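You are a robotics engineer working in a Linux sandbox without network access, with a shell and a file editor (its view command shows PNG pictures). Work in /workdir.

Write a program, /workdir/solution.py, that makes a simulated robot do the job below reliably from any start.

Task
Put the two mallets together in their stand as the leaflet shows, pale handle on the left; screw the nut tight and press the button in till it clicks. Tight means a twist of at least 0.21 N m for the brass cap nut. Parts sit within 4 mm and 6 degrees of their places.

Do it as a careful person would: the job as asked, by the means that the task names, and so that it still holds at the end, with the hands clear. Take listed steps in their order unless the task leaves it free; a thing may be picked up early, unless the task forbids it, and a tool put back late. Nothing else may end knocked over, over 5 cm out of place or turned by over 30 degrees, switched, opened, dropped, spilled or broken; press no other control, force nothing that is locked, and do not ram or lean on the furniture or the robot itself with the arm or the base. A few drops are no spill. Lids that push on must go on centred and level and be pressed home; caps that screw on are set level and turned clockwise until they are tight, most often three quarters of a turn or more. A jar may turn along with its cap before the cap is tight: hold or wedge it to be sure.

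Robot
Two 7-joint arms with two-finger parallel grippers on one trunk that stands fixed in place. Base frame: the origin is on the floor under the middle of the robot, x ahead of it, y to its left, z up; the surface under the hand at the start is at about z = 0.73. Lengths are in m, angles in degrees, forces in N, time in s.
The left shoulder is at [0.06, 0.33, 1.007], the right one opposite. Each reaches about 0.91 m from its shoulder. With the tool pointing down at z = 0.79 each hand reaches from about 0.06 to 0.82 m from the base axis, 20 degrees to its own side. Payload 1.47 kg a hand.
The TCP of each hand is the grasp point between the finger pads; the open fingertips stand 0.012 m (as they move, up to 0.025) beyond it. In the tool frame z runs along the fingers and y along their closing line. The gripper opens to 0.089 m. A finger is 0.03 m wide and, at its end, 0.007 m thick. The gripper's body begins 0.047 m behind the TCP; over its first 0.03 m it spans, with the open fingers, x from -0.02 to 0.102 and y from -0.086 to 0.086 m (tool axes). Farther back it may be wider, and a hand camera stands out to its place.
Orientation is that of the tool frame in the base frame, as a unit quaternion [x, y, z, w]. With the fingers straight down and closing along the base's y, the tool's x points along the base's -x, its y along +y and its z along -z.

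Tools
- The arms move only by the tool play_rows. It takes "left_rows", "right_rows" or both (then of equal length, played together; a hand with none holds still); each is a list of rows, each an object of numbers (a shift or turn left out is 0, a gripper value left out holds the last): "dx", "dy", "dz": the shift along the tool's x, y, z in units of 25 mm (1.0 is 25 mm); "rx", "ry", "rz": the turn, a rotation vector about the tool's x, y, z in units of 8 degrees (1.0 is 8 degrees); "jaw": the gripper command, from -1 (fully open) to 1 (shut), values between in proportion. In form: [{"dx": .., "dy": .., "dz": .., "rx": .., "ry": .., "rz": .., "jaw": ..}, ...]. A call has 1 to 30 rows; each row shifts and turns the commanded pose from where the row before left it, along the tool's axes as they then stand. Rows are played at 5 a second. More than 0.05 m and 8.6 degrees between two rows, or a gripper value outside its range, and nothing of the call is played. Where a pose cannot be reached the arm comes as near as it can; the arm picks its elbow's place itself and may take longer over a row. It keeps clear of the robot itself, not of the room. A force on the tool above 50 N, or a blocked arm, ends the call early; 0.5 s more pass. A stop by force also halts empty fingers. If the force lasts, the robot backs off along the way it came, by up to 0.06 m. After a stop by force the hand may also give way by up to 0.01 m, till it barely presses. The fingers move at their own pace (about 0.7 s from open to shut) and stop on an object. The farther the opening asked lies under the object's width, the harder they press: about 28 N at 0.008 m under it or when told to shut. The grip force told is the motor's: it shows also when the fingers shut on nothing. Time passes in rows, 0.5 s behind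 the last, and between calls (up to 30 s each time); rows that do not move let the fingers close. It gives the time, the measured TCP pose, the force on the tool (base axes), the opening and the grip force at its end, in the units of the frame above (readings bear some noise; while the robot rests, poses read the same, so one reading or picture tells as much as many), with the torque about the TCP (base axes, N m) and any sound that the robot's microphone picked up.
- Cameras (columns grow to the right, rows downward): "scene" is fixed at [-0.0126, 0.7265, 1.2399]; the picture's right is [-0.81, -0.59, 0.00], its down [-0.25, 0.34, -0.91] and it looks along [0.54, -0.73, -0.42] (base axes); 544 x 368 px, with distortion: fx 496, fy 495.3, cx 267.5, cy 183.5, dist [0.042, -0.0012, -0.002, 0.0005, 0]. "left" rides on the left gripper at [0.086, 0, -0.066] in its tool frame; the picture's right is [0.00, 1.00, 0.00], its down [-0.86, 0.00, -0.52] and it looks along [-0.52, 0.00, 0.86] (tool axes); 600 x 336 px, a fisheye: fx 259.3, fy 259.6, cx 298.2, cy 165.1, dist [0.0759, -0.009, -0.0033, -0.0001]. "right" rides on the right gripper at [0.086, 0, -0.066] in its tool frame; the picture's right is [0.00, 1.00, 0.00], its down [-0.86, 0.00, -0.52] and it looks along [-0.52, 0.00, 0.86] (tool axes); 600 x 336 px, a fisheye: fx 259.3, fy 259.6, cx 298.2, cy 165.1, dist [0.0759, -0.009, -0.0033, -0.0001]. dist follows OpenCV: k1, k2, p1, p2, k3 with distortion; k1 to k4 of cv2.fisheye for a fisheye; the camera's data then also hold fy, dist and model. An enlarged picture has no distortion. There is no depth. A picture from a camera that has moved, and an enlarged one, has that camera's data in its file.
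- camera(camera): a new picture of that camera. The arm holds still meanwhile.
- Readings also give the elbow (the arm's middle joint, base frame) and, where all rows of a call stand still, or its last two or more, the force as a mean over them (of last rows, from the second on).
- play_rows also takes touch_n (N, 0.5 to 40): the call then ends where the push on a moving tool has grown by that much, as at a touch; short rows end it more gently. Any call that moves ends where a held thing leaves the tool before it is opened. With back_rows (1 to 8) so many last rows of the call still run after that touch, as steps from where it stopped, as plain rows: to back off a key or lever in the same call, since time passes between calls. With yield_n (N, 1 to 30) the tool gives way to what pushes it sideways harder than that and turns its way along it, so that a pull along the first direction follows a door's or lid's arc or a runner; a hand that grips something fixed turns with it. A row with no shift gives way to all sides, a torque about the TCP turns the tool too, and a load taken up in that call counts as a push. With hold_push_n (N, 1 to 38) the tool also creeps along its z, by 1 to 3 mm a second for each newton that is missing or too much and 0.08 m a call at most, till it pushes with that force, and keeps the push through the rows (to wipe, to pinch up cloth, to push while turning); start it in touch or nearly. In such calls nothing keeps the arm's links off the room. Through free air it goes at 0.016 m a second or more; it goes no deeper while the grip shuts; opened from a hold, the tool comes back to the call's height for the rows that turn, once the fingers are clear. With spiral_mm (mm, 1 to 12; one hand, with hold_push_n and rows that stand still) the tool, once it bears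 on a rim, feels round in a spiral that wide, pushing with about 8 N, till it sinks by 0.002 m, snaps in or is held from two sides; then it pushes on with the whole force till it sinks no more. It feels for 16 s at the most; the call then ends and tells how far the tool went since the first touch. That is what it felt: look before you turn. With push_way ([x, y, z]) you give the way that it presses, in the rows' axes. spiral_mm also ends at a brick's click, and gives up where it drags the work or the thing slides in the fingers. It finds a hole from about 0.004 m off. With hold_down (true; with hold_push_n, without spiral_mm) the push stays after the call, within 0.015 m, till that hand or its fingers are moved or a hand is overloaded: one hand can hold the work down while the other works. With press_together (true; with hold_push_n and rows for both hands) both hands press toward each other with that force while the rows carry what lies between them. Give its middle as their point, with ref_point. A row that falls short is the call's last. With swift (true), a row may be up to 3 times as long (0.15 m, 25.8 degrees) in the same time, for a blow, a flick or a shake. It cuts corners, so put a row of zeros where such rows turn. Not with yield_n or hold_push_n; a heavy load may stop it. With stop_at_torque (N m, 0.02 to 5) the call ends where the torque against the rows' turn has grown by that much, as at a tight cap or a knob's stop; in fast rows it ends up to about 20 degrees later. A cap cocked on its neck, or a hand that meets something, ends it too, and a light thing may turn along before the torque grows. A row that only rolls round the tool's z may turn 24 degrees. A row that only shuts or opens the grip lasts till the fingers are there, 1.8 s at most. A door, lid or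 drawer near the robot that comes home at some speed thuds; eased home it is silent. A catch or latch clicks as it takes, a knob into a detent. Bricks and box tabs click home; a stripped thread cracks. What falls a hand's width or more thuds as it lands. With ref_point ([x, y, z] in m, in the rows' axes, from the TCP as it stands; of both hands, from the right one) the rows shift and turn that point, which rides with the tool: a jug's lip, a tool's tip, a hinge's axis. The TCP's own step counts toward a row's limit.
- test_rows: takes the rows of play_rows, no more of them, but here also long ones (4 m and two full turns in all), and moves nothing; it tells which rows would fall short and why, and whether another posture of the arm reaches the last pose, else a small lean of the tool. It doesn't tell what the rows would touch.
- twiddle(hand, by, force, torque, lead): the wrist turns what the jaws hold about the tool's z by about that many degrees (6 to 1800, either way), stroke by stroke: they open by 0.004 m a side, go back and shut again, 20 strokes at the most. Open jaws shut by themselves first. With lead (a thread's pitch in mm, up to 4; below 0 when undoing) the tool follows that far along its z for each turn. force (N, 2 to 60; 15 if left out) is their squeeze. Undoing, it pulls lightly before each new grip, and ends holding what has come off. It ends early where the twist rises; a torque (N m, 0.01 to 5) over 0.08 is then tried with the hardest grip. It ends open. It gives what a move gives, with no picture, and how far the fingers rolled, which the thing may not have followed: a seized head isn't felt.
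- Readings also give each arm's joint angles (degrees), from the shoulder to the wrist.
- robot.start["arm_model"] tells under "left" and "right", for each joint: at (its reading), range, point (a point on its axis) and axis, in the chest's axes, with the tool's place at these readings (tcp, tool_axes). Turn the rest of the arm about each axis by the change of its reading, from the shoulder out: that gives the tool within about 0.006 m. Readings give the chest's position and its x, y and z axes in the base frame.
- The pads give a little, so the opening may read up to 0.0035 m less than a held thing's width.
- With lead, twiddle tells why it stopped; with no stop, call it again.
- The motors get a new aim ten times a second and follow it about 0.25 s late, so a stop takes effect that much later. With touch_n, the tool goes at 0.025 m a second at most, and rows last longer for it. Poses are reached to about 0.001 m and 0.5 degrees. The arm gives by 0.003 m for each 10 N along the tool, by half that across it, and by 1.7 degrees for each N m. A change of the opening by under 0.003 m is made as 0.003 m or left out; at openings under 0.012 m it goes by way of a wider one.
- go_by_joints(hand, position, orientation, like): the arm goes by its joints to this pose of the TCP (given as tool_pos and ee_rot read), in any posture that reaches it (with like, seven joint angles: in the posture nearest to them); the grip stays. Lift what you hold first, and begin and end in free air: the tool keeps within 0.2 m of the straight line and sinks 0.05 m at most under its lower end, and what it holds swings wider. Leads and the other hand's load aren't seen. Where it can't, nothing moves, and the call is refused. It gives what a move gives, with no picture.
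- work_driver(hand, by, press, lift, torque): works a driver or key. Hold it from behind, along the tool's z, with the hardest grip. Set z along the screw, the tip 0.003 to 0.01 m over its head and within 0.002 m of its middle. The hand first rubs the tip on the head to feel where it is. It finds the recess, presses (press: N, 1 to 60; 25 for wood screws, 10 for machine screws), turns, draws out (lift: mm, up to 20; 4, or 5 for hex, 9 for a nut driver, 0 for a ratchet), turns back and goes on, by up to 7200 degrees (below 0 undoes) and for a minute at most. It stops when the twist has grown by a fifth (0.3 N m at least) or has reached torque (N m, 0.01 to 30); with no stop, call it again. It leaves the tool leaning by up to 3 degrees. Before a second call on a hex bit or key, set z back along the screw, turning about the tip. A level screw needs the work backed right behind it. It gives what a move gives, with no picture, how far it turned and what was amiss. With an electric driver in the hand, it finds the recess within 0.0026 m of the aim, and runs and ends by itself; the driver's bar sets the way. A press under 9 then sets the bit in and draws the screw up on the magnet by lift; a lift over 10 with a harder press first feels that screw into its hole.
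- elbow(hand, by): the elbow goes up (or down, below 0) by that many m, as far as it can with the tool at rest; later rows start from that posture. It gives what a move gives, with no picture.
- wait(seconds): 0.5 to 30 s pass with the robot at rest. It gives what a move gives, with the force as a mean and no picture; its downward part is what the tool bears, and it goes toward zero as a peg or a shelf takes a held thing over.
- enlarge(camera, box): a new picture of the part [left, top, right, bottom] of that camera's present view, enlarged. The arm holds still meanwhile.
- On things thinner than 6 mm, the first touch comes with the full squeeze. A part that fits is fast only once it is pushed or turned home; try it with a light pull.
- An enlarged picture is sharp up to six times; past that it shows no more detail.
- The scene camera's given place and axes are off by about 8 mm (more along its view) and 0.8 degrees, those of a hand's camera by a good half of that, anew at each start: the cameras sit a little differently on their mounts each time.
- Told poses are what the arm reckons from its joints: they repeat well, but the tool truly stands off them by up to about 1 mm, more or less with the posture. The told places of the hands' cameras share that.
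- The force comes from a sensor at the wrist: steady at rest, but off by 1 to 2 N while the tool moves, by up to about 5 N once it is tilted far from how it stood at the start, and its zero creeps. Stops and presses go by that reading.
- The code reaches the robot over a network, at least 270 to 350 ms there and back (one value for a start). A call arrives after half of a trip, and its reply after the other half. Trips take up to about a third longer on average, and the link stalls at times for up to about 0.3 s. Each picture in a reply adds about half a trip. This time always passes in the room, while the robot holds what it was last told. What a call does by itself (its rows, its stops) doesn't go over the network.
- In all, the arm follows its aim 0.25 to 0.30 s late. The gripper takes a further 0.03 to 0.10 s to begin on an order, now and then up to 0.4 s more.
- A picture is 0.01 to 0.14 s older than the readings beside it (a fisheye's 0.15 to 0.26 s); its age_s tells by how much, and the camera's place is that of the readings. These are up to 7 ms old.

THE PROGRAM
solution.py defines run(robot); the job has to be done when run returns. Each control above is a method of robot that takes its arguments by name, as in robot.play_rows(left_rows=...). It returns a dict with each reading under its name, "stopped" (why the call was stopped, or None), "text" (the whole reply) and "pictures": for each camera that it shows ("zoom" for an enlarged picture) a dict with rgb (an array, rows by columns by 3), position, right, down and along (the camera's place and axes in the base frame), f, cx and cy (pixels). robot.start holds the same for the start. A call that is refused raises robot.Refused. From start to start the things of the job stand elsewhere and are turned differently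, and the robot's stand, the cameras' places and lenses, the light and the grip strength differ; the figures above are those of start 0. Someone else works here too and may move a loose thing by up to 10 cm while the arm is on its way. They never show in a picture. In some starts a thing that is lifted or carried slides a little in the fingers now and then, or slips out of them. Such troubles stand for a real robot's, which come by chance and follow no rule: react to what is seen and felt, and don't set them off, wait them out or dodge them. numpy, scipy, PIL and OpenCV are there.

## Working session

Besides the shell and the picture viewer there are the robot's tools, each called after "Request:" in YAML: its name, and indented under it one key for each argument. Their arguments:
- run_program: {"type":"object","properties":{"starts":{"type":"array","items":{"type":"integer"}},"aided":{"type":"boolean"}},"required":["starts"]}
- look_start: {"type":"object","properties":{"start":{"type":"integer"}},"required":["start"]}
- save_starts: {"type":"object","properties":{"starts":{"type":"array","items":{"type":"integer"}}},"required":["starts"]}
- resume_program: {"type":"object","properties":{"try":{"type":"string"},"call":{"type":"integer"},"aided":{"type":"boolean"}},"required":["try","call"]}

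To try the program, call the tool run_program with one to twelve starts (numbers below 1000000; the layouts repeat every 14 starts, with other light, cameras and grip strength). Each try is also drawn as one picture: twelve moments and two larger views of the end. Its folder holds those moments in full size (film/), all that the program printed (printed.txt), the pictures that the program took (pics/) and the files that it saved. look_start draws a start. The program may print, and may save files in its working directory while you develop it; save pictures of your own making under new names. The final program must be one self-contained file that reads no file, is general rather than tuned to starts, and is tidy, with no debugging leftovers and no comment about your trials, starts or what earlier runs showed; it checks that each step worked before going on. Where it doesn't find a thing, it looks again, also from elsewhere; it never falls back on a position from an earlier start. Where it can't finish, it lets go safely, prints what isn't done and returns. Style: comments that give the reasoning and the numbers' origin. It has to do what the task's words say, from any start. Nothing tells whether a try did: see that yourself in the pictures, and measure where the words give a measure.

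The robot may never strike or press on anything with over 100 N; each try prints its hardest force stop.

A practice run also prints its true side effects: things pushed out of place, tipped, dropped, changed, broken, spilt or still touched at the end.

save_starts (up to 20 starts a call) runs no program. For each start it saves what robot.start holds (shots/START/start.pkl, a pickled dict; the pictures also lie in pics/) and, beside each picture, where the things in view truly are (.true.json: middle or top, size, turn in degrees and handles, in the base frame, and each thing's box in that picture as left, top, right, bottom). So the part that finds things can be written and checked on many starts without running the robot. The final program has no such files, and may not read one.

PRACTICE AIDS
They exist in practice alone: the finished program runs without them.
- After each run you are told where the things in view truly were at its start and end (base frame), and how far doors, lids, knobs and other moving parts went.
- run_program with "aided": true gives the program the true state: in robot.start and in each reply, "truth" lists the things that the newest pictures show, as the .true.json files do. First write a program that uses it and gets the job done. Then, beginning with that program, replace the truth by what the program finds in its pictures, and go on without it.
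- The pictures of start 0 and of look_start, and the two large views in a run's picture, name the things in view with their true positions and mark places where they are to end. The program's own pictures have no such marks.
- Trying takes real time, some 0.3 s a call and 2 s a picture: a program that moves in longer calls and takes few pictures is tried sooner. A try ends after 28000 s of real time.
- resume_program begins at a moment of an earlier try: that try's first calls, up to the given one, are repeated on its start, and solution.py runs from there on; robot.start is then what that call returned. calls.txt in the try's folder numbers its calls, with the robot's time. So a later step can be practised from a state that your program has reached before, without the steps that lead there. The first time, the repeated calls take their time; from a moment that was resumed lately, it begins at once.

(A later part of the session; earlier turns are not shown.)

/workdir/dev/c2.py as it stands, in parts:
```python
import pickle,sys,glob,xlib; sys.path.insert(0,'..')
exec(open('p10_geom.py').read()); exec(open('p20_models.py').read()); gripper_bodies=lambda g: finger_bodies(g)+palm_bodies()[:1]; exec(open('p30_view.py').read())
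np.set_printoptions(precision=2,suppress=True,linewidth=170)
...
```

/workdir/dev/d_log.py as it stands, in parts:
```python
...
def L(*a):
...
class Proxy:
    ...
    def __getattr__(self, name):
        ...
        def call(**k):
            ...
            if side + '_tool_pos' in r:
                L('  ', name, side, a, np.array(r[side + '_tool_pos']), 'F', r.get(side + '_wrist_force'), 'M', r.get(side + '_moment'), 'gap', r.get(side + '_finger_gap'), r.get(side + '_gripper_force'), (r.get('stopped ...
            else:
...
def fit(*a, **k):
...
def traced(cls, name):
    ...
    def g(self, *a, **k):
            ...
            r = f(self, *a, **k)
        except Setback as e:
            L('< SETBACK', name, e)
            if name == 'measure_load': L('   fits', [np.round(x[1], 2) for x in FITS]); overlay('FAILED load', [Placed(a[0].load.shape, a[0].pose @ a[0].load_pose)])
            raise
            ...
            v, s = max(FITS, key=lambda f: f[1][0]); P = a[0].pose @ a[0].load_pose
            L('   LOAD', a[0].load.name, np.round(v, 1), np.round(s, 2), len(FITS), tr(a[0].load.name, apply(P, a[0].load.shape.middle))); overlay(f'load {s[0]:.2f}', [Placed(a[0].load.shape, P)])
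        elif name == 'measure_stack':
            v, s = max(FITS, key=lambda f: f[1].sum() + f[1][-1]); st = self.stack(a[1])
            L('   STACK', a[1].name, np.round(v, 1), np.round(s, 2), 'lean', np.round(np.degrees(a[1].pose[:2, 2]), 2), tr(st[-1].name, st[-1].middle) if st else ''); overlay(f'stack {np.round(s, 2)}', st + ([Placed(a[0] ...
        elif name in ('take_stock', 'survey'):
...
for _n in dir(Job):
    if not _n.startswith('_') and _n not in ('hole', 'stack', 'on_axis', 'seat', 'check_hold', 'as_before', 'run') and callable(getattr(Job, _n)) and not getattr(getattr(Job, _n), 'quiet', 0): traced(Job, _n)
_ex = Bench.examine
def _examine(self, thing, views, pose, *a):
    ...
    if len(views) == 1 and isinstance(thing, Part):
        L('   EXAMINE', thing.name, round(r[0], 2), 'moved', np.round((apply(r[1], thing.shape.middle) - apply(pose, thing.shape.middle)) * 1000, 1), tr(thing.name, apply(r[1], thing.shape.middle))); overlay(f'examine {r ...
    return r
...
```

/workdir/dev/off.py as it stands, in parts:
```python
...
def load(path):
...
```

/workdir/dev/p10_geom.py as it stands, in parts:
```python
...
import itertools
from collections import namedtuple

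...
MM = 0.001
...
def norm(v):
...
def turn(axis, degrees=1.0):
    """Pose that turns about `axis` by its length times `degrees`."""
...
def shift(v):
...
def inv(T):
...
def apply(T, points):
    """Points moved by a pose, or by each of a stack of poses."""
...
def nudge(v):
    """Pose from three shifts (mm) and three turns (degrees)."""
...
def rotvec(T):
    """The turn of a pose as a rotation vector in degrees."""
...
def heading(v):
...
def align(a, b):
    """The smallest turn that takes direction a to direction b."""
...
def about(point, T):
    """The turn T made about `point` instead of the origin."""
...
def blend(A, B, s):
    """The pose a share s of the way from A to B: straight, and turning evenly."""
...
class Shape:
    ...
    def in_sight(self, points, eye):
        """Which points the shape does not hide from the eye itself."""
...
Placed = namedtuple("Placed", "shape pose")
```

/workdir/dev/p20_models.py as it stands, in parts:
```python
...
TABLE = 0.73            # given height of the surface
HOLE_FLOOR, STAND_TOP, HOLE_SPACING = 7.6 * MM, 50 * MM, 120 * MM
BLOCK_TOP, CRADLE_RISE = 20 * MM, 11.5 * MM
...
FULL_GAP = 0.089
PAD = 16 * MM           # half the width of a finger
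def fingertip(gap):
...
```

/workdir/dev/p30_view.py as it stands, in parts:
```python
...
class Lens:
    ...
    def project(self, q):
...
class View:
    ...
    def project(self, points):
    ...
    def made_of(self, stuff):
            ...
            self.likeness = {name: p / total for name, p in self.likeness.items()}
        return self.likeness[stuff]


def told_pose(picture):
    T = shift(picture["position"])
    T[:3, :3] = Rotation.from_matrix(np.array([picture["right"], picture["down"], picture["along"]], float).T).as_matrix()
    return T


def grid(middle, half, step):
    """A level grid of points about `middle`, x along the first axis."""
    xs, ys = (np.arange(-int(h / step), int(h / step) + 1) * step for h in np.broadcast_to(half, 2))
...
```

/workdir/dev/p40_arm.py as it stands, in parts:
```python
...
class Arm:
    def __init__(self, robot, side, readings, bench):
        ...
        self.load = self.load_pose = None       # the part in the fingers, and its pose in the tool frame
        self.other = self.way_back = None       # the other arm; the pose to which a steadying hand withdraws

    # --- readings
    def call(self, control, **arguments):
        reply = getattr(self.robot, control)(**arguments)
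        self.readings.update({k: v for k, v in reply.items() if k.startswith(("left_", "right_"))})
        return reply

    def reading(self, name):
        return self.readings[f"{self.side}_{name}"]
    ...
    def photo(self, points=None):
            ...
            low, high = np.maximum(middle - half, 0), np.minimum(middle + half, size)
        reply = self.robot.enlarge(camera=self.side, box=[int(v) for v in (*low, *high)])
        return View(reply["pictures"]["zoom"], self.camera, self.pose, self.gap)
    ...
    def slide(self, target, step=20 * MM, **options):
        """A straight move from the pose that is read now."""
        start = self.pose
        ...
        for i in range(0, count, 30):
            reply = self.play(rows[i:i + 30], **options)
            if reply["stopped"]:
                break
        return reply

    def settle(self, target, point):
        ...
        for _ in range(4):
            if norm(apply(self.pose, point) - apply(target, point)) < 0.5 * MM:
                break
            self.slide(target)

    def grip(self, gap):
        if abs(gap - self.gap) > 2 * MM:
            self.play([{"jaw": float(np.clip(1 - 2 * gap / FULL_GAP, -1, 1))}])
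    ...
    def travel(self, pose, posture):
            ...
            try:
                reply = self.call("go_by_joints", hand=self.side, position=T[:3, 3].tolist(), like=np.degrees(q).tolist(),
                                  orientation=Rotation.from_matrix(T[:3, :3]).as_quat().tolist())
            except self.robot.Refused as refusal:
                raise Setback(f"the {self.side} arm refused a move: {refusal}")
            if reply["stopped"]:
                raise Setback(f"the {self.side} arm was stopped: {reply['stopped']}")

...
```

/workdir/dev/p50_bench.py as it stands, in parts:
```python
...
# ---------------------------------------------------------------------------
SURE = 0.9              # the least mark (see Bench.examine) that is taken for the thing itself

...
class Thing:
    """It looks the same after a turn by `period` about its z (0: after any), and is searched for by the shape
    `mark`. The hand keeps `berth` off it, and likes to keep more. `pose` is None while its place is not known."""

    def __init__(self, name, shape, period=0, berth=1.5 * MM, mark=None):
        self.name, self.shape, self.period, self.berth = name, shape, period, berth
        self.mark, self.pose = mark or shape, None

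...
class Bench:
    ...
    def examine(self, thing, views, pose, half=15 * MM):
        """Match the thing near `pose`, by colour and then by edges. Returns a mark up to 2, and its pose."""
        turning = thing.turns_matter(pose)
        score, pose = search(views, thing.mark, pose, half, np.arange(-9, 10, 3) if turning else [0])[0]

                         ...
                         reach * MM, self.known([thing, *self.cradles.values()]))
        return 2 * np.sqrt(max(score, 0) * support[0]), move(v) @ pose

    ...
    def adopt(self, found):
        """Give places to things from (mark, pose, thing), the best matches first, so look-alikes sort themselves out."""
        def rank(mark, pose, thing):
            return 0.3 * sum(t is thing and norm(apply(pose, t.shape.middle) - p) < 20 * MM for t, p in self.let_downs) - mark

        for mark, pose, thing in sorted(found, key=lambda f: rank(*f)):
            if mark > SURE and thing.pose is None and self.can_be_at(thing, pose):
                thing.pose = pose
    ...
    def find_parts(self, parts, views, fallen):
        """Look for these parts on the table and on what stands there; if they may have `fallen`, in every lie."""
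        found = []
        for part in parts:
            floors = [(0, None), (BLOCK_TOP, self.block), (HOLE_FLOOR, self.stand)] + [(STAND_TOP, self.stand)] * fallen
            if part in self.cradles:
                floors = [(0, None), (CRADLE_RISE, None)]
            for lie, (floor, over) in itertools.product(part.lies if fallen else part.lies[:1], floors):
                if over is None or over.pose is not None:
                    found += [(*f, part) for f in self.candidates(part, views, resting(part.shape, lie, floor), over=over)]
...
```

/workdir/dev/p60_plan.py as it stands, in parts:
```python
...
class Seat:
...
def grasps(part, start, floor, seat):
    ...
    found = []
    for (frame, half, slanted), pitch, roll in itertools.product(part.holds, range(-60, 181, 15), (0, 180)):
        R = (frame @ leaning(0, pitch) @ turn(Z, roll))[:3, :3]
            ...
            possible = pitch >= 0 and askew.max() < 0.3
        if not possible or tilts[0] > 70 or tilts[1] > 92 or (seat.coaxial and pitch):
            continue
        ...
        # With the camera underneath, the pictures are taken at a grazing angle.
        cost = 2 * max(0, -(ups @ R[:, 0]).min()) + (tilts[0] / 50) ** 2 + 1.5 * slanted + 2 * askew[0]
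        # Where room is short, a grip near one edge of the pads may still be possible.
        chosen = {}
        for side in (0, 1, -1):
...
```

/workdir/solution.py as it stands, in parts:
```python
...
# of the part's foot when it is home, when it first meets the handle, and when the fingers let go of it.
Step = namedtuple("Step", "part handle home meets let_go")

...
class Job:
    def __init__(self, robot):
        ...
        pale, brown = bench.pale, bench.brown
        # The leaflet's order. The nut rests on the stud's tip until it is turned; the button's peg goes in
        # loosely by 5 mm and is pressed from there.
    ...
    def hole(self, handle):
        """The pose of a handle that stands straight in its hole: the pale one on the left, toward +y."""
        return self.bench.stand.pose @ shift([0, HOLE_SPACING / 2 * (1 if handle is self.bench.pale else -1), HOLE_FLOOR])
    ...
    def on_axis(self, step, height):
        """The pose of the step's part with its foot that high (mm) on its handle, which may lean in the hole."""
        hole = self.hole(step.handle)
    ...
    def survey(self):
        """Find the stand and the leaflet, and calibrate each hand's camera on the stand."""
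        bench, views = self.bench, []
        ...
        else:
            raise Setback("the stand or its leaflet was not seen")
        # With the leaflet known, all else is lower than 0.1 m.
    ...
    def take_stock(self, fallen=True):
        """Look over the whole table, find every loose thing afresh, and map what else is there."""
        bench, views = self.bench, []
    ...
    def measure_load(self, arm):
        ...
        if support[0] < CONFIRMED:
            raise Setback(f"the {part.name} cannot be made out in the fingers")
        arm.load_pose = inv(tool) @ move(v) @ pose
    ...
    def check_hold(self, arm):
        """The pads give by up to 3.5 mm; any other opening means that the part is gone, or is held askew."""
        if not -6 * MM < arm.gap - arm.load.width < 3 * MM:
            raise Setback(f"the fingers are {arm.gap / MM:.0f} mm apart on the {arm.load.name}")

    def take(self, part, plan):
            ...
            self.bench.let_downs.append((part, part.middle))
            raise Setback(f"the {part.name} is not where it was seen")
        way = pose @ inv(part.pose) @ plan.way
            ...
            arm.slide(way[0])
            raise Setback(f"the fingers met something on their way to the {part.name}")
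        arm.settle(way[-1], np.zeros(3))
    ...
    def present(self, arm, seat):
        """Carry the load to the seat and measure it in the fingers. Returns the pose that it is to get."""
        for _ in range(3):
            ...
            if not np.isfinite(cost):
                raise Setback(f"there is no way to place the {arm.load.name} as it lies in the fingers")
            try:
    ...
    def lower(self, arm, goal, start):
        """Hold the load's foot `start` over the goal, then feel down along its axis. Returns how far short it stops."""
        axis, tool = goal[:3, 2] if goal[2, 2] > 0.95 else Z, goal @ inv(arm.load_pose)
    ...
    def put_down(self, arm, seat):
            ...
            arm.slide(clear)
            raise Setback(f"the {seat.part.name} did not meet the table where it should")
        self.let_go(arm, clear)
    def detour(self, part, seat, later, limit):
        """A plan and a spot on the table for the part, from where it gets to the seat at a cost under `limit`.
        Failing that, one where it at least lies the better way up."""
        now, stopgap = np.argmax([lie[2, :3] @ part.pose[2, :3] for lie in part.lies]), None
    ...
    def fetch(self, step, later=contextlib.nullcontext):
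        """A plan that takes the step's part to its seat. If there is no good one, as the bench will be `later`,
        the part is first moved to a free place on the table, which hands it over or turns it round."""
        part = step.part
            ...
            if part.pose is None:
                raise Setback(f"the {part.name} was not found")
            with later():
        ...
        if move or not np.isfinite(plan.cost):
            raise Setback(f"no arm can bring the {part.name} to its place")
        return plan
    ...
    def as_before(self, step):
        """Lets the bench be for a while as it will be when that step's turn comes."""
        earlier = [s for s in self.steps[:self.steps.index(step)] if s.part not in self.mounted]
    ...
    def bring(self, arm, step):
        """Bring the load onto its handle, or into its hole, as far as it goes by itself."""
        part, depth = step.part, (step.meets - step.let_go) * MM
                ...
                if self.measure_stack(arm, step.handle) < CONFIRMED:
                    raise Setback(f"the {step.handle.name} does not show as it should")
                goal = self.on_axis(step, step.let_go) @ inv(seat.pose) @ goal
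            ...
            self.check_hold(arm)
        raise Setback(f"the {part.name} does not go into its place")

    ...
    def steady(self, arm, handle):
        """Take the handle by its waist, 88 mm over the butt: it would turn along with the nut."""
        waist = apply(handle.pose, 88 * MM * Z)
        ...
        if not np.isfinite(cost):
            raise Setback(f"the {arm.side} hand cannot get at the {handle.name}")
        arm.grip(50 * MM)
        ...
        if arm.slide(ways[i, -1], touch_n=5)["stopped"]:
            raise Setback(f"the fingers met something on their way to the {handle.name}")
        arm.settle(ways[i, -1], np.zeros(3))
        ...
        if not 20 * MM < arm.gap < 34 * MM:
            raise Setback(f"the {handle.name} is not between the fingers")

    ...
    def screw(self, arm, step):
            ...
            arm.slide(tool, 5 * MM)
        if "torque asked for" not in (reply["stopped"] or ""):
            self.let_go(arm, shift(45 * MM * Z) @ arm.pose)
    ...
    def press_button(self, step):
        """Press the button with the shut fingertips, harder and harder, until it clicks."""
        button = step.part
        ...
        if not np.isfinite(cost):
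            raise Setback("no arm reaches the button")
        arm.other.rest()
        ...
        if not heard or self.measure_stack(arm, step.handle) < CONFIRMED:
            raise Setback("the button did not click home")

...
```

View /tmp/m.png

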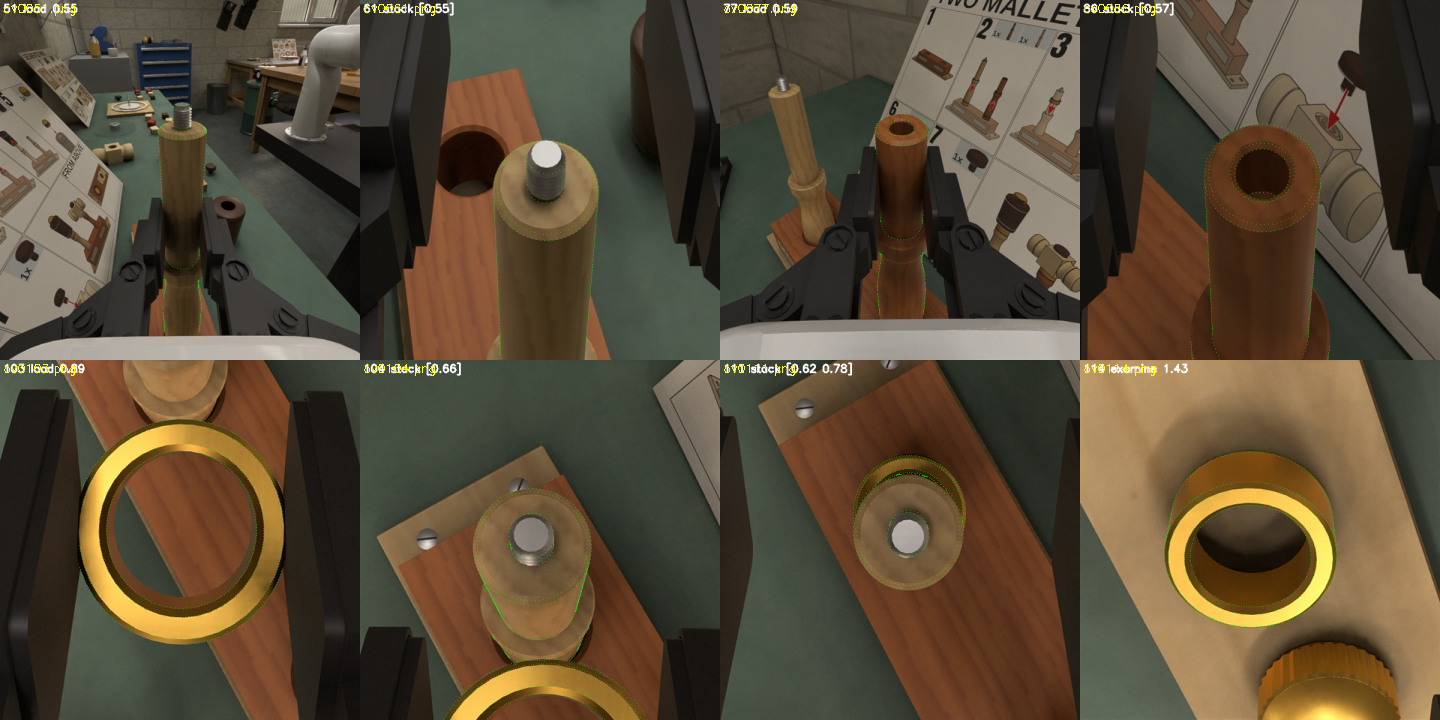

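```bash
cd /workdir/dev; cp -r /workdir/dev /tmp/dev_bak1 2>/dev/null; python3 - <<'EOF'
def sub(f, a, b, n=1):
    s=open(f).read(); assert s.count(a)>=1, (f,a); open(f,'w').write(s.replace(a,b) if n==0 else s.replace(a,b,n))

# ---- view: colour share
sub('p30_view.py','''        return self.likeness[stuff]

''','''        return self.likeness[stuff]

    def colour_share(self, thing, others):
        """How much of what should be visible of the thing has its colour."""
        stuff = thing.shape.bodies[0].stuff
        skin = thing.shape.skin(3 * MM, stuff)
        points = apply(thing.pose, skin[thing.shape.in_sight(skin, apply(inv(thing.pose), self.eye))])
        points = points[self.sees(points, others)]
        return self.sample(self.made_of(stuff), self.project(points)).sum() / max(len(points), 10)

''')
sub('p30_view.py','''def told_pose(picture):''','''def mark(colour, edges):
    """How well pictures bear a thing out, from 0 to 2: both its colour and its edges have to be there."""
    return 2 * np.sqrt(max(colour, 0) * edges)


def told_pose(picture):''')

# ---- arm
sub('p40_arm.py','''        self.other = self.way_back = None       # the other arm; the pose to which a steadying hand withdraws
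''','''        self.origin = None                      # the pose from which that part was taken
        self.other = self.way_back = None       # the other arm; the pose to which a steadying hand withdraws
''')
sub('p40_arm.py','''        reply = getattr(self.robot, control)(**arguments)
        self.readings''','''        try:
            reply = getattr(self.robot, control)(**arguments)
        except self.robot.Refused as refusal:
            raise Setback(f"the {self.side} arm refused a call: {refusal}")
        self.readings''')
sub('p40_arm.py','''        reply = self.robot.enlarge(camera=self.side, box=[int(v) for v in (*low, *high)])''','''        reply = self.call("enlarge", camera=self.side, box=[int(v) for v in (*low, *high)])''')
sub('p40_arm.py','''        """A straight move from the pose that is read now."""''','''        """A straight move from the pose that is read now. Only a move that feels its way may be stopped."""''')
sub('p40_arm.py','''            reply = self.play(rows[i:i + 30], **options)
            if reply["stopped"]:
                break
        return reply
''','''            stopped = self.play(rows[i:i + 30], **options)["stopped"]
            if stopped and not options:
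                raise Setback(f"the {self.side} arm was {stopped}")
            if stopped:
                return True
        return False

    def rise(self, height):
        self.slide(shift(height * Z) @ self.pose)
''')
sub('p40_arm.py','''            if norm(apply(self.pose, point) - apply(target, point)) < 0.5 * MM:
                break
            self.slide(target)
''','''            if norm(apply(self.pose, point) - apply(target, point)) < 0.5 * MM:
                return
            self.slide(target)
        if norm(apply(self.pose, point) - apply(target, point)) > 2.5 * MM:
            raise Setback(f"the {self.side} arm falls short of its aim")
''')
sub('p40_arm.py','''            try:
                reply = self.call("go_by_joints", hand=self.side, position=T[:3, 3].tolist(), like=np.degrees(q).tolist(),
                                  orientation=Rotation.from_matrix(T[:3, :3]).as_quat().tolist())
            except self.robot.Refused as refusal:
                raise Setback(f"the {self.side} arm refused a move: {refusal}")
''','''            reply = self.call("go_by_joints", hand=self.side, position=T[:3, 3].tolist(), like=np.degrees(q).tolist(),
                              orientation=Rotation.from_matrix(T[:3, :3]).as_quat().tolist())
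''')

# ---- bench
sub('p50_bench.py','''SURE = 0.9              # the least mark (see Bench.examine) that is taken for the thing itself''','''SURE = 0.9              # the least mark that is taken for the thing itself: say, half its colour and 40 % of its edges''')
sub('p50_bench.py','''    `mark`. The hand''','''    `token`. The hand''')
sub('p50_bench.py','''berth=1.5 * MM, mark=None):''','''berth=1.5 * MM, token=None):''')
sub('p50_bench.py','''self.mark, self.pose = mark or shape, None''','''self.token, self.pose = token or shape, None''')
sub('p50_bench.py','thing.mark','thing.token',0)
sub('p50_bench.py','''Returns a mark up to 2, and its pose.''','''Returns its mark and its pose.''')
sub('p50_bench.py','''return 2 * np.sqrt(max(score, 0) * support[0]), move(v) @ pose''','''return mark(score, support[0]), move(v) @ pose''')
sub('p50_bench.py','''        def rank(mark, pose, thing):
            return 0.3 * sum(t is thing and norm(apply(pose, t.shape.middle) - p) < 20 * MM for t, p in self.let_downs) - mark

        for mark, pose, thing in sorted(found, key=lambda f: rank(*f)):
            if mark > SURE and''','''        def rank(score, pose, thing):
            return 0.3 * sum(t is thing and norm(apply(pose, t.shape.middle) - p) < 20 * MM for t, p in self.let_downs) - score

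        for score, pose, thing in sorted(found, key=lambda f: rank(*f)):
            if score > SURE and''')
sub('p50_bench.py','''        """Look for these parts on the table and on what stands there; if they may have `fallen`, in every lie."""
        found = []
        for part in parts:
            floors = [(0, None), (BLOCK_TOP, self.block), (HOLE_FLOOR, self.stand)] + [(STAND_TOP, self.stand)] * fallen
            if part in self.cradles:
                floors = [(0, None), (CRADLE_RISE, None)]
            for lie, (floor, over) in itertools.product(part.lies if fallen else part.lies[:1], floors):
''','''        """Look afresh for these parts, on the table and on what stands there; for the `fallen` ones in every lie."""
        earlier = {part: part.pose for part in parts if part.pose is not None}
        for part in parts:
            part.pose = None
        found = [(*self.examine(part, views, pose), part) for part, pose in earlier.items()]
        for part in parts:
            floors = [(0, None), (BLOCK_TOP, self.block), (HOLE_FLOOR, self.stand)] + [(STAND_TOP, self.stand)] * (part in fallen)
            if part in self.cradles:
                floors = [(0, None), (CRADLE_RISE, None)]
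            for lie, (floor, over) in itertools.product(part.lies if part in fallen else part.lies[:1], floors):
''')

# ---- plan: a small lean for the nut
sub('p60_plan.py','''    for (frame, half, slanted), pitch, roll in itertools.product(part.holds, range(-60, 181, 15), (0, 180)):''','''    # The pads give enough to turn a nut with the tool a few degrees off its axis; each degree adds 4 mm of reach.
    pitches = (0, 3, 6, 10) if seat.coaxial else range(-60, 181, 15)
    for (frame, half, slanted), pitch, roll in itertools.product(part.holds, pitches, (0, 180)):''')
sub('p60_plan.py','''        if not possible or tilts[0] > 70 or tilts[1] > 92 or (seat.coaxial and pitch):''','''        if not possible or tilts[0] > 70 or tilts[1] > 92 or (seat.coaxial and tilts[1] > 12):''')
sub('p60_plan.py','''+ 1.5 * slanted + 2 * askew[0]
''','''+ 1.5 * slanted + 2 * askew[0]
        cost += seat.coaxial * pitch / 5
''')
EOF
cat > p70_job.py <<'EOF'


# ---------------------------------------------------------------------------
# The job
# ---------------------------------------------------------------------------
# A step of the leaflet: the part, the handle that it belongs to, and three heights over that handle's butt (mm):
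# of the part's foot when it is home, when it first meets the handle, and when the fingers let go of it.
Step = namedtuple("Step", "part handle home meets let_go")

TIGHT = 0.3             # N m: the 0.21 asked for, and a margin for the wrist's reading
LEAD = 1.25             # mm a turn: the M8 thread of the stud
TRIES = 8               # setbacks in any one step before the job is given up


class Job:
    def __init__(self, robot):
        self.bench = bench = Bench()
        readings = dict(robot.start)
        self.left, self.right = self.arms = [Arm(robot, side, readings, bench) for side in ("left", "right")]
        self.left.other, self.right.other = self.right, self.left
        pale, brown = bench.pale, bench.brown
        # The leaflet's order. The nut rests on the stud's tip until it is turned; the button's peg goes in
        # loosely by 5 mm and is pressed from there.
        self.steps = [Step(pale, pale, 0, 42, 0), Step(brown, brown, 0, 42, 0),
                      Step(bench.ferrules[0], pale, 120, 208, 120), Step(bench.ferrules[1], brown, 120, 180, 120),
                      Step(bench.head, pale, 134, 208, 134), Step(bench.nut, pale, 209, 218, 218),
                      Step(bench.cross, brown, 134, 180, 134), Step(bench.button, brown, 167, 180, 174)]
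        self.mounted, self.done = set(), set()      # the parts that are in the stand, and those that are home too
        self.calibrated, self.stocks = False, 0

    # --- where things belong
    def hole(self, handle):
        """The pose of a handle that stands straight in its hole: the pale one on the left, toward +y."""
        return self.bench.stand.pose @ shift([0, HOLE_SPACING / 2 * (1 if handle is self.bench.pale else -1), HOLE_FLOOR])

    def stack(self, handle):
        """The steps whose parts are mounted: the handle's own, and those of what is on it."""
        return [step for step in self.steps if step.handle is handle and step.part in self.mounted]

    def to_do(self):
        return [step for step in self.steps if step.part not in self.done]

    def on_axis(self, step, height):
        """The pose of the step's part with its foot that high (mm) on its handle, which may lean in the hole."""
        hole = self.hole(step.handle)
        handle = step.handle.pose if step.handle in self.mounted else hole
        # The cross head lies along the stand.
        return shift(apply(handle, height * MM * Z)) @ align(Z, handle[:3, 2]) @ turn(Z, heading(hole[:3, 1]))

    def is_home(self, step):
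        return abs((inv(step.handle.pose) @ step.part.pose)[2, 3] - step.home * MM) < 2.5 * MM

    def seat(self, step):
        part, bench = step.part, self.bench
        top = apply(self.hole(step.handle), step.handle.shape.hull)[:, 2].max()
        aside = 0 if part is step.handle else part.shape.hull[:, 0].max() + 22 * MM
        # On the pale handle a bore has to be lifted over the stud too, which stands 10 mm above the tenon.
        rise = (step.meets - step.let_go + 10 * (step.meets == 208)) * MM
        return Seat(part, self.on_axis(step, step.let_go), rise, aside, 7 * MM if part is bench.button else None, top,
                    exact=True, coaxial=part is bench.nut)

    # --- looking
    def survey(self):
        """Find the stand and the leaflet, and calibrate each hand's camera on the stand."""
        bench, views = self.bench, []
        self.right.rest()
        for x, y in ((0.62, 0.12), (0.57, 0.3), (0.62, -0.1), (0.72, 0.1)):
            views.append(overlook(self.left, np.array([x, y, TABLE])))
            bench.find(bench.stand, views, np.arange(-30, 31, 6))
            bench.find(bench.leaflet, views, np.arange(-24, 25, 4))
            if bench.stand.pose is not None and bench.leaflet.pose is not None:
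                break
        else:
            raise Setback("the stand or its leaflet was not seen")
        # With the leaflet known, all else is lower than 0.1 m.
        bench.set_clutter(np.full(bench.bare.shape, 0.1))
        poses = []
        for arm in self.arms:
            arm.other.rest()
            views = [overlook(arm, bench.stand.middle), *circle_stand(arm, bench)]
            poses.append(bench.calibrate(arm.camera, views))
        bench.stand.pose = blend(*poses, 0.5)
        bench.stand.pose[2, 3] = TABLE
        self.calibrated = True

    def take_stock(self):
        """Look over the whole table, find every loose thing afresh, and map what else is there."""
        bench, views = self.bench, []
        loose = [part for part in bench.parts if part not in self.mounted]
        # At first all parts are laid out the usual way up; one that was lost sight of since may lie anyhow.
        fallen = [part for part in loose if part.pose is None and self.stocks]
        # Each time from 25 mm further round, so that nothing stays hidden behind a finger or a handle.
        foot = bench.stand.pose[:3, 3] + apply(turn(Z, 135 * self.stocks), 25 * MM * X) * bool(self.stocks)
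        self.stocks += 1
        # The second round is only for parts that the first did not show.
        for points in ([(-0.1, -0.45), (-0.12, -0.15), (0.06, -0.2), (0.04, 0.05), (-0.1, 0.28)],
                       [(-0.16, 0.05), (0.1, 0.3), (0.15, -0.05), (0.05, -0.45), (-0.16, -0.3)]):
            for point in foot + np.pad(points, ((0, 0), (0, 1))):
                arm = self.left if point[1] > 0 else self.right
                arm.other.rest()
                arm.grip(FULL_GAP)
                with contextlib.suppress(Setback):
                    views.append(overlook(arm, point))
            bench.find_parts(loose, views, fallen)
            missing = [part for part in loose if part.pose is None]
            if not missing:
                break
            fallen += missing
        seen = bench.examine(bench.leaflet, views, bench.leaflet.pose)
        if seen[0] > SURE:
            bench.leaflet.pose = seen[1]
        bench.map_clutter(views)

    def measure_stack(self, arm, handle):
        """See how a handle leans in its hole, and how high its uppermost part sits. Returns whether that part shows."""
        last, stack = self.stack(handle)[-1], [step.part for step in self.stack(handle)]
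        top = apply(handle.pose, handle.shape.hull[:, 2].max() * Z)
        view = arm.photo(np.vstack([top + 28 * MM * np.vstack([np.eye(3), -np.eye(3)]), *(t.points() for t in stack[1:][-1:])]))
        others = self.bench.known(stack) + ([Placed(arm.load.shape, arm.pose @ arm.load_pose)] if arm.load else [])

        def move(v):
            return about(apply(handle.pose, 20 * MM * Z), nudge(v))

        # The hole leaves the handle 1.5 degrees of play each way.
        spread = (0.7, 0.7, 1.0, 1.0, 1.0, 3 if self.bench.cross in stack else 0.01)
        fits = [fit([view], stack, move, spread, 2 * MM, others, (0, 0, 0, a, b, 0)) for a in (0, -1.1, 1.1) for b in (0, -1.1, 1.1)]
        v, support = max(fits, key=lambda f: f[1].sum() + f[1][-1])
        *below, upper = [Placed(part.shape, move(v) @ part.pose) for part in stack]
        if last.let_go > last.home:
            # The nut and the button can stand anywhere between the two heights.
            home = Placed(upper.shape, move(v) @ self.on_axis(last, last.home))
            v, support = max((fit([view], [home], lambda v: shift(v[0] * MM * home.pose[:3, 2]), [3], 1.5 * MM, others + below, [up])
                              for up in range(0, last.let_go - last.home + 2, 2)), key=lambda f: f[1][0])
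            upper = Placed(upper.shape, home.pose @ shift(v[0] * MM * Z))
        shows = mark(view.colour_share(upper, others + below), support[-1]) > SURE
        for part, placed in zip(stack, [*below, upper]) if shows else ():
            part.pose = placed.pose
        return shows

    def inspect(self):
        """Look at the stand from the front, and count as mounted, or as home, only what shows so."""
        # The part that went astray may have dropped into its place.
        for step in self.to_do()[:1]:
            if step.part.pose is None:
                self.mount(step, step.home)
        if not self.mounted:
            return
        arm, point = self.left, self.bench.stand.pose[:3, 3] + 0.17 * Z
        options = list(itertools.product((0.26, 0.3, 0.34), range(-45, 31, 15), (55, 45, 35)))
        arm.other.rest()
        arm.grip(FULL_GAP)
        arm.go_to_one_of([arm.viewpoint(point, distance, bearing, tilt, 0) for distance, bearing, tilt in options],
                         np.array([10 * distance + abs(bearing) / 30 - tilt / 15 for distance, bearing, tilt in options]))
        for handle in (self.bench.pale, self.bench.brown):
            for step in self.stack(handle)[::-1]:
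                if self.measure_stack(arm, handle):
                    if not self.is_home(step):
                        self.done.discard(step.part)
                    break
                self.unmount(step)

    def mount(self, step, height):
        step.part.pose = self.on_axis(step, height)
        self.mounted.add(step.part)

    def unmount(self, step):
        step.part.pose = None
        self.mounted.discard(step.part)
        self.done.discard(step.part)

    def measure_load(self, arm):
        """See how the part lies in the fingers: it can have slid along the pads, or swung between them.
        Returns whether it lies about as was thought."""
        part, tool = arm.load, arm.pose
        pose, pivot = tool @ arm.load_pose, (fingertip(part.width) - 8 * MM) * Z
        view = arm.photo(apply(pose, part.shape.hull * 1.3 - 0.3 * part.shape.middle))

        def move(v):
            return tool @ about(pivot, nudge(v)) @ inv(tool)

        fits = []
        for far, swing in ((0, 0), (4, 7), (9, 16)):
            starts = {(x, 0, z, 0, ry, 0) for x in (-far, 0, far) for z in (-far, 0, far) for ry in (-swing, 0, swing)}
            fits += [fit([view], [Placed(part.shape, pose)], move, (3, 1, 3, 0.3, 4, 0.3), 2.5 * MM, (), s) for s in starts]
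            v, support = max(fits, key=lambda f: f[1][0])
            # With most of its edges in place, no other pose can match better.
            if support[0] > 0.7:
                break
        if mark(view.colour_share(Placed(part.shape, move(v) @ pose), ()), support[0]) < SURE:
            raise Setback(f"the {part.name} cannot be made out in the fingers")
        arm.load_pose = inv(tool) @ move(v) @ pose
        return norm(v[:3]) < 5 and norm(v[3:]) < 5

    # --- taking and putting
    def holds(self, arm):
        """The pads give by up to 3.5 mm; any other opening means that the part is gone, or is held askew."""
        return -6 * MM < arm.gap - arm.load.width < 3 * MM

    def check_hold(self, arm):
        if not self.holds(arm):
            raise Setback(f"the fingers are {arm.gap / MM:.0f} mm apart on the {arm.load.name}")

    def reach_for(self, part, plan):
        """Bring the open fingers round the part. Returns the pose over it from which they came down."""
        arm = plan.arm
        arm.other.rest()
        arm.grip(part.width + OPENING)
        arm.travel(plan.way[0], plan.posture)
        # Someone may have moved it meanwhile, so look again from close by.
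        view = arm.photo(apply(part.pose, part.shape.hull * 1.5 - 0.5 * part.shape.middle))
        score, pose = self.bench.examine(part, [view], part.pose, 8 * MM)
        if score < SURE:
            self.bench.let_downs.append((part, part.middle))
            part.pose = None
            raise Setback(f"the {part.name} is not where it was seen")
        way = pose @ inv(part.pose) @ plan.way
        part.pose = pose
        arm.slide(way[0])
        if arm.slide(way[-1], touch_n=5) and arm.pose[2, 3] > way[-1][2, 3] + 1.5 * MM:
            raise Setback(f"the fingers met something on their way to the {part.name}")
        arm.settle(way[-1], np.zeros(3))
        return way[0]

    def take(self, part, plan):
        arm, above = plan.arm, self.reach_for(part, plan)
        arm.grip(0)
        arm.load, arm.load_pose, arm.origin, part.pose = part, inv(plan.grasp), part.pose, None
        if not self.holds(arm):
            gap = arm.gap
            self.let_go(arm, above[2, 3] - arm.pose[2, 3])
            raise Setback(f"the fingers shut to {gap / MM:.0f} mm on the {part.name}")
        arm.slide(above)
        self.check_hold(arm)

    def let_go(self, arm, rise):
        part, arm.load = arm.load, None
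        arm.grip(max(part.width, arm.gap) + OPENING)
        arm.rise(rise)

    def present(self, arm, seat):
        """Carry the load to the seat and measure it in the fingers. Returns the pose that it is to get."""
        for _ in range(3):
            grasp = inv(arm.load_pose)
            ways = seat.ways(grasp)
            detour = np.array([norm(rotvec(inv(arm.pose) @ way[0])) for way in ways])
            cost, i, posture = best_placing(arm, seat, grasp, np.minimum(detour / 60, 0.5), arm.other.q)
            if not np.isfinite(cost):
                raise Setback(f"there is no way to place the {arm.load.name} as it lies in the fingers")
            arm.travel(ways[i, 0], posture)
            self.check_hold(arm)
            if self.measure_load(arm):
                break
        return seat.goals[i]

    def lower(self, arm, goal, start):
        """Hold the load's foot `start` over the goal, then feel down along its axis. Returns how far short it stops."""
        axis, tool = goal[:3, 2] if goal[2, 2] > 0.95 else Z, goal @ inv(arm.load_pose)

        def short():
            return (apply(arm.pose @ arm.load_pose, np.zeros(3)) - goal[:3, 3]) @ axis

        arm.slide(shift(max(short(), start) * axis) @ tool)
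        arm.slide(shift(start * axis) @ tool)
        arm.settle(shift(start * axis) @ tool, arm.load_pose[:3, 3])
        touched = arm.slide(shift(-6 * MM * axis) @ tool, 5 * MM, touch_n=4)
        self.check_hold(arm)
        return short() if touched else -np.inf

    def put_down(self, arm, seat):
        if abs(self.lower(arm, self.present(arm, seat), 8 * MM)) > 4 * MM:
            raise Setback(f"the {seat.part.name} did not meet the table where it should")
        seat.part.pose = arm.pose @ arm.load_pose
        self.let_go(arm, lift_over(arm.pose, seat.top + 30 * MM))

    def detour(self, part, seat, later, limit):
        """A plan and a spot on the table for the part, from where it gets to the seat at a cost under `limit`.
        Failing that, one where it at least lies the better way up."""
        now, stopgap = np.argmax([lie[2, :3] @ part.pose[2, :3] for lie in part.lies]), None
        spots = free_spots(self.bench, self.arms, part)
        for k, lie in enumerate(part.lies):
            rest = resting(part.shape, lie)
            plans = list(itertools.islice(takings(self.arms, part.pose, Seat(part, rest)), 10))
            yaws = range(0, part.period or 360, 45) if part.turns_matter(lie) else [0]
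            for spot, yaw in itertools.product(spots if plans else (), yaws):
                there = Seat(part, shift(spot) @ turn(Z, yaw) @ rest)
                plan = best_plan(plans, there, 4)
                if plan.cost < limit:
                    with later():
                        if best_plan(takings(self.arms, there.pose, seat), seat, 2).cost < min(limit, AWKWARD):
                            return plan, there
                    if k < now and not stopgap:
                        stopgap = plan, there
        return stopgap

    def prepare(self, step, later=contextlib.nullcontext):
        """A plan that takes the step's part to its seat. If there is no good one, as the bench will be `later`,
        the part is first moved to a free place on the table, which hands it over or turns it round."""
        part = step.part
        for moves_left in range(4, -1, -1):
            with later():
                seat = self.seat(step)
                plan = best_plan(takings(self.arms, part.pose, seat), seat)
            move = plan.cost > AWKWARD and moves_left and part not in self.mounted and self.detour(part, seat, later, plan.cost - 1)
            if not move:
                return plan
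            self.take(part, move[0])
            self.put_down(move[0].arm, move[1])

    @contextlib.contextmanager
    def as_before(self, step):
        """Lets the bench be for a while as it will be when that step's turn comes."""
        earlier = [s for s in self.steps[:self.steps.index(step)] if s.part not in self.mounted]
        poses = [s.part.pose for s in earlier]
        for s in earlier:
            s.part.pose = self.on_axis(s, s.home)
        try:
            yield
        finally:
            for s, pose in zip(earlier, poses):
                s.part.pose = pose

    # --- the steps
    def bring(self, arm, step):
        """Bring the load onto its handle, or into its hole, as far as it goes by itself."""
        part, depth = step.part, (step.meets - step.let_go) * MM
        for _ in range(4):
            seat = self.seat(step)
            goal = self.present(arm, seat)
            if part is not step.handle:
                if not self.measure_stack(arm, step.handle):
                    raise Setback(f"the {step.handle.name} does not show as it should")
                goal = self.on_axis(step, step.let_go) @ inv(seat.pose) @ goal
            short = self.lower(arm, goal, depth + 4 * MM)
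            if 2.5 * MM < short < depth - 2.5 * MM:
                # It has entered but binds: push it on, giving way to the sides.
                arm.press(8, 25, yield_n=2)
                self.check_hold(arm)
                short = (arm.pose @ arm.load_pose)[2, 3] - goal[2, 3]
            if -4 * MM < short < 2.5 * MM:
                return
            arm.slide(shift((seat.rise + HOVER - max(short, -6 * MM)) * goal[:3, 2]) @ arm.pose)
            self.check_hold(arm)
        raise Setback(f"the {part.name} does not go into its place")

    def leave(self, arm, step):
        """Let go of the part, and see that it stays on its handle."""
        arm.load = None
        self.mount(step, step.let_go)
        arm.grip(step.part.width + OPENING)
        arm.rise(lift_over(arm.pose, self.seat(step).top + 25 * MM))
        if not self.measure_stack(arm, step.handle):
            raise Setback(f"the {step.part.name} does not show in its place")

    def steady(self, arm, handle):
        """Take the handle by its waist, 88 mm over the butt: it would turn along with the nut."""
        waist = apply(handle.pose, 88 * MM * Z)
        options = list(itertools.product(range(-60, 61, 10), (77, 68, 85, 60), (0, 180)))
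        ways = np.array([[shift(waist) @ leaning(arm.bearing(waist) + side, tilt) @ turn(Z, roll) @ shift(-back * MM * Z)
                          for back in (70, 50, 30, 10)] for side, tilt, roll in options])
        cost, i, posture = best_way(arm, ways, 50 * MM, np.array([abs(tilt - 77) / 20 for _, tilt, _ in options]), beside=arm.other.q)
        if not np.isfinite(cost):
            raise Setback(f"the {arm.side} hand cannot get at the {handle.name}")
        arm.grip(50 * MM)
        arm.travel(ways[i, 0], posture)
        arm.way_back = ways[i, 0]
        if arm.slide(ways[i, -1], touch_n=5):
            raise Setback(f"the fingers met something on their way to the {handle.name}")
        arm.settle(ways[i, -1], np.zeros(3))
        arm.grip(0)
        if not 20 * MM < arm.gap < 34 * MM:
            raise Setback(f"the {handle.name} is not between the fingers")

    def stop_steadying(self, arm):
        if arm.way_back is not None:
            arm.grip(50 * MM)
            arm.slide(arm.way_back)
            arm.way_back = None

    def screw_nut(self, step, plan):
        """Set the nut on the stud, unless it is there already, and turn it until it is tight."""
        nut, arm = step.part, plan.arm
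        if nut in self.mounted:
            self.reach_for(nut, plan)
            self.steady(arm.other, step.handle)
            # It may have jammed on its way, so ease it first.
            turns, foot = [-120, 480], nut.pose[:3, 3]
        else:
            self.take(nut, plan)
            self.present(arm, self.seat(step))
            self.steady(arm.other, step.handle)
            self.bring(arm, step)
            turns, foot = [360], (arm.pose @ arm.load_pose)[:3, 3]
            arm.load = None
            self.mount(step, step.let_go)
        # After a first turn the nut stays on by itself. The fingers then go down to just over the head, from
        # where they reach the nut on all of its seven turns.
        low = arm.pose[:3, 3] + self.on_axis(step, step.home)[:3, 3] - foot
        for by in turns + [900] * 4:
            why = arm.call("twiddle", hand=arm.side, by=by, force=15, torque=TIGHT, lead=np.sign(by) * LEAD)["stopped"]
            if by > 0:
                if why:
                    break
                arm.slide(shift(low - arm.pose[:3, 3]) @ arm.pose, 5 * MM)
        if "torque asked for" not in (why or ""):
            raise Setback(f"the nut did not get tight: {why or 'it turns on and on'}")
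        self.stop_steadying(arm.other)
        self.leave(arm, step)

    def press_button(self, step):
        """Press the button with the shut fingertips, harder and harder, until it clicks."""
        button = step.part
        crown = apply(button.pose, button.shape.hull[:, 2].max() * Z)
        options = list(itertools.product(EVERY_YAW, (0, 10, 20, 30)))
        # A leaning tool bears on the lower edge of its tips.
        ways = np.array([[shift(crown + up * MM * Z) @ leaning(yaw, tilt) @ shift([(PAD - 3 * MM) * bool(tilt), 0, -fingertip(0)])
                          for up in (20, 5, -9)] for yaw, tilt in options])
        costs = np.array([tilt / 10 for _, tilt in options])
        (cost, i, posture), arm = min(((best_way(arm, ways, 0, costs, [button, self.bench.cross, step.handle]), arm)
                                       for arm in self.arms), key=lambda f: f[0][0] + 0.5 * f[1].at_rest())
        if not np.isfinite(cost):
            raise Setback("no arm reaches the button")
        arm.other.rest()
        arm.grip(0)
        arm.travel(ways[i, 0], posture)
        arm.settle(ways[i, 1], np.zeros(3))
        if not arm.slide(ways[i, 2], 4 * MM, touch_n=3):
            raise Setback("the fingertips did not meet the button")
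        heard = any(arm.press(newtons, 10).get("heard") for newtons in (8, 15, 22, 30, 38))
        # The rows count from the commanded pose, which the pressing has left up to 30 mm too deep.
        arm.rise(40 * MM)
        arm.slide(shift(20 * MM * Z) @ ways[i, 0])
        arm.grip(FULL_GAP)
        if not self.measure_stack(arm, step.handle) or not (heard or self.is_home(step)):
            raise Setback("the button did not click home")

    def do(self, step):
        bench, part = self.bench, step.part
        if part.pose is None:
            raise Setback(f"the {part.name} was not found")
        if part not in self.mounted or part is bench.nut:
            plan = self.prepare(step)
            if not np.isfinite(plan.cost):
                raise Setback(f"no arm can bring the {part.name} to its place")
            if part is bench.nut:
                self.screw_nut(step, plan)
            else:
                self.take(part, plan)
                self.bring(plan.arm, step)
                self.leave(plan.arm, step)
        if part is bench.button:
            self.press_button(step)
        if not self.is_home(step):
            raise Setback(f"the {part.name} stands too high")
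        self.done.add(part)

    # --- after a setback
    def withdraw(self, arm):
        """Open fingers that have nothing to carry, and rise until hand and load are clear of everything."""
        if arm.load and not self.holds(arm):
            # Fingers that have lost their part on its way down a handle shut on that handle.
            on_handle = any(h.distance(apply(arm.pose, fingertip(arm.gap) * Z)) < 3 * MM for h in self.bench.cradles if h in self.mounted)
            if on_handle or arm.gap < 3 * MM:
                arm.load = None
        self.stop_steadying(arm)
        if not arm.load and arm.reading("gripper_force") > 5:
            arm.grip(arm.gap + 2 * OPENING)
        poses = np.array([shift(up * Z) @ arm.pose for up in np.arange(0, 0.16, 0.01)])
        clear = arm.hand_room(poses, arm.gap, arm.load_points(), 10 * MM) >= 0
        if not clear[0]:
            arm.slide(poses[clear.argmax() or -1])

    def put_back(self, arm):
        """Lay the load down by feel, as it may lie anyhow in the fingers: where it was taken, or on a free spot."""
        part, grasp = arm.load, inv(arm.load_pose)
        spots = [shift(spot) @ turn(Z, yaw) @ resting(part.shape, lie) for lie in part.lies
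                 for spot in free_spots(self.bench, self.arms, part) for yaw in range(0, 360, 90)]
        arm.other.rest()
        for place in [arm.origin] + spots:
            seat = Seat(part, shift(15 * MM * Z) @ place, rise=20 * MM)
            cost, i, posture = best_placing(arm, seat, grasp, beside=arm.other.q)
            if np.isfinite(cost):
                arm.travel(seat.ways(grasp)[i, 0], posture)
                return self.put_here(arm)
        raise Setback(f"there is no place to put the {part.name} down")

    def put_here(self, arm):
        height = arm.pose[2, 3]
        arm.slide(shift((TABLE - height) * Z) @ arm.pose, 5 * MM, touch_n=4)
        self.let_go(arm, height - arm.pose[2, 3])

    def free_hands(self):
        for arm in self.arms:
            self.withdraw(arm)
        for arm in self.arms:
            if arm.load:
                self.put_back(arm)

    # --- the whole
    def attempt(self):
        """Go on from whatever state the bench is in, until the job is done or something goes wrong."""
        if self.stocks:
            self.free_hands()
            self.inspect()
        elif not self.calibrated:
            self.survey()
        if any(step.part not in self.mounted for step in self.steps):
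            self.take_stock()
        # A part that lies close to the stand may be out of reach once the handles stand: move it beforehand.
        for step in self.steps[4:] if not self.mounted else ():
            if step.part.pose is not None and step.part is not self.bench.nut:
                self.prepare(step, functools.partial(self.as_before, step))
        for step in self.to_do():
            self.do(step)
        self.inspect()
        if self.to_do():
            raise Setback(f"the {self.to_do()[0].part.name} did not stay in its place")

    def run(self):
        setbacks = Counter()
        while max(setbacks.values(), default=0) < TRIES:
            try:
                self.attempt()
                break
            except Setback as setback:
                print(f"Setback: {setback}.")
                setbacks[len(self.done)] += 1
        with contextlib.suppress(Setback):
            self.free_hands()
        for arm in self.arms:
            with contextlib.suppress(Setback):
                if arm.load:
                    self.put_here(arm)
                arm.rest()
        missing = [step.part.name for step in self.to_do()]
        print(f"Not done: {', '.join(missing)}." if missing else "Both mallets stand assembled; the nut is tight, the button in.")


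def run(robot):
    Job(robot).run()
EOF
python3 - <<'EOF'
def sub(f, a, b, n=1):
    s=open(f).read(); assert s.count(a)>=1, (f,a); open(f,'w').write(s.replace(a,b,n))
sub('p10_geom.py','from collections import namedtuple','from collections import Counter, namedtuple')
sub('p50_bench.py','''            part.pose = None
        found = [(*self.examine''','''            part.pose = None
        self.find(self.block, views)
        found = [(*self.examine''')
sub('p50_bench.py','"""Look afresh for these parts, on the table and on what stands there; for the `fallen` ones in every lie."""','"""Look afresh for the block and these parts; for the `fallen` ones in every lie."""')
sub('d_log.py',"""            v, s = max(FITS, key=lambda f: f[1].sum() + f[1][-1]); st = self.stack(a[1])
            L('   STACK', a[1].name, np.round(v, 1), np.round(s, 2),""","""            v, s = max(FITS[:9], key=lambda f: f[1].sum() + f[1][-1]); st = [x.part for x in self.stack(a[1])]
            L('   STACK', a[1].name, r, MARK[0], np.round(v, 1), np.round(s, 2), FITS[9:] and np.round(max(FITS[9:], key=lambda f: f[1][0])[0], 1),""")
sub('d_log.py',"""a[0].load.name, np.round(v, 1), np.round(s, 2), len(FITS),""","""a[0].load.name, MARK[0], np.round(v, 1), len(FITS),""")
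sub('d_log.py',"""L('   fits', [np.round(x[1], 2) for x in FITS]);""","""L('   fits', MARK[0], np.round(max(FITS, key=lambda f: f[1][0])[0], 1));""")
sub('d_log.py',"""thing.name, round(r[0], 2), 'moved'""","""thing.name, MARK[0], 'moved'""")
sub('d_log.py',"""TN = {""","""_mark = mark; MARK = [None]
def mark(c, e):
    MARK[0] = f'mark {_mark(c, e):.2f} (c{c:.2f} e{e:.2f})'; return _mark(c, e)
TN = {""")
sub('d_log.py',"('hole', 'stack', 'on_axis', 'seat', 'check_hold', 'as_before', 'run')","('hole', 'stack', 'on_axis', 'seat', 'check_hold', 'as_before', 'run', 'holds', 'to_do', 'is_home', 'mount', 'stop_steadying', 'let_go')")
sub('d_log.py',"""        except Setback as e:
            L('< SETBACK', name, e)""","""        except Setback as e:
            if not hasattr(e, 'logged'): L('< SETBACK', name, e); e.logged = 1""")
EOF
cat > /workdir/lg.sh <<'EOF'
#!/bin/bash
# lg.sh run : the log without single calls
d=$(ls -d /workdir/runs/${1:-}* | tail -1); grep -v "\]    \(go_by_joints\|enlarge\|play_rows\|wait\|MARKS\)" $d/log.txt | grep -v "False$\|> \(measure_\|present\|reach_for\|bring\|leave\|prepare\|lower\|take \)\|< \(present\|reach_for\)\|\] *\(cradle\|stand\|leaflet\) " | sed 's/np.float64//g; s/array//g; s/ cpu[0-9]*//; s/functools.*//; s/truth-err/err/; s/  */ /g' | cut -c1-${2:-200}
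EOF
/workdir/mk.sh d_log.py
```

```text
(no output)
```

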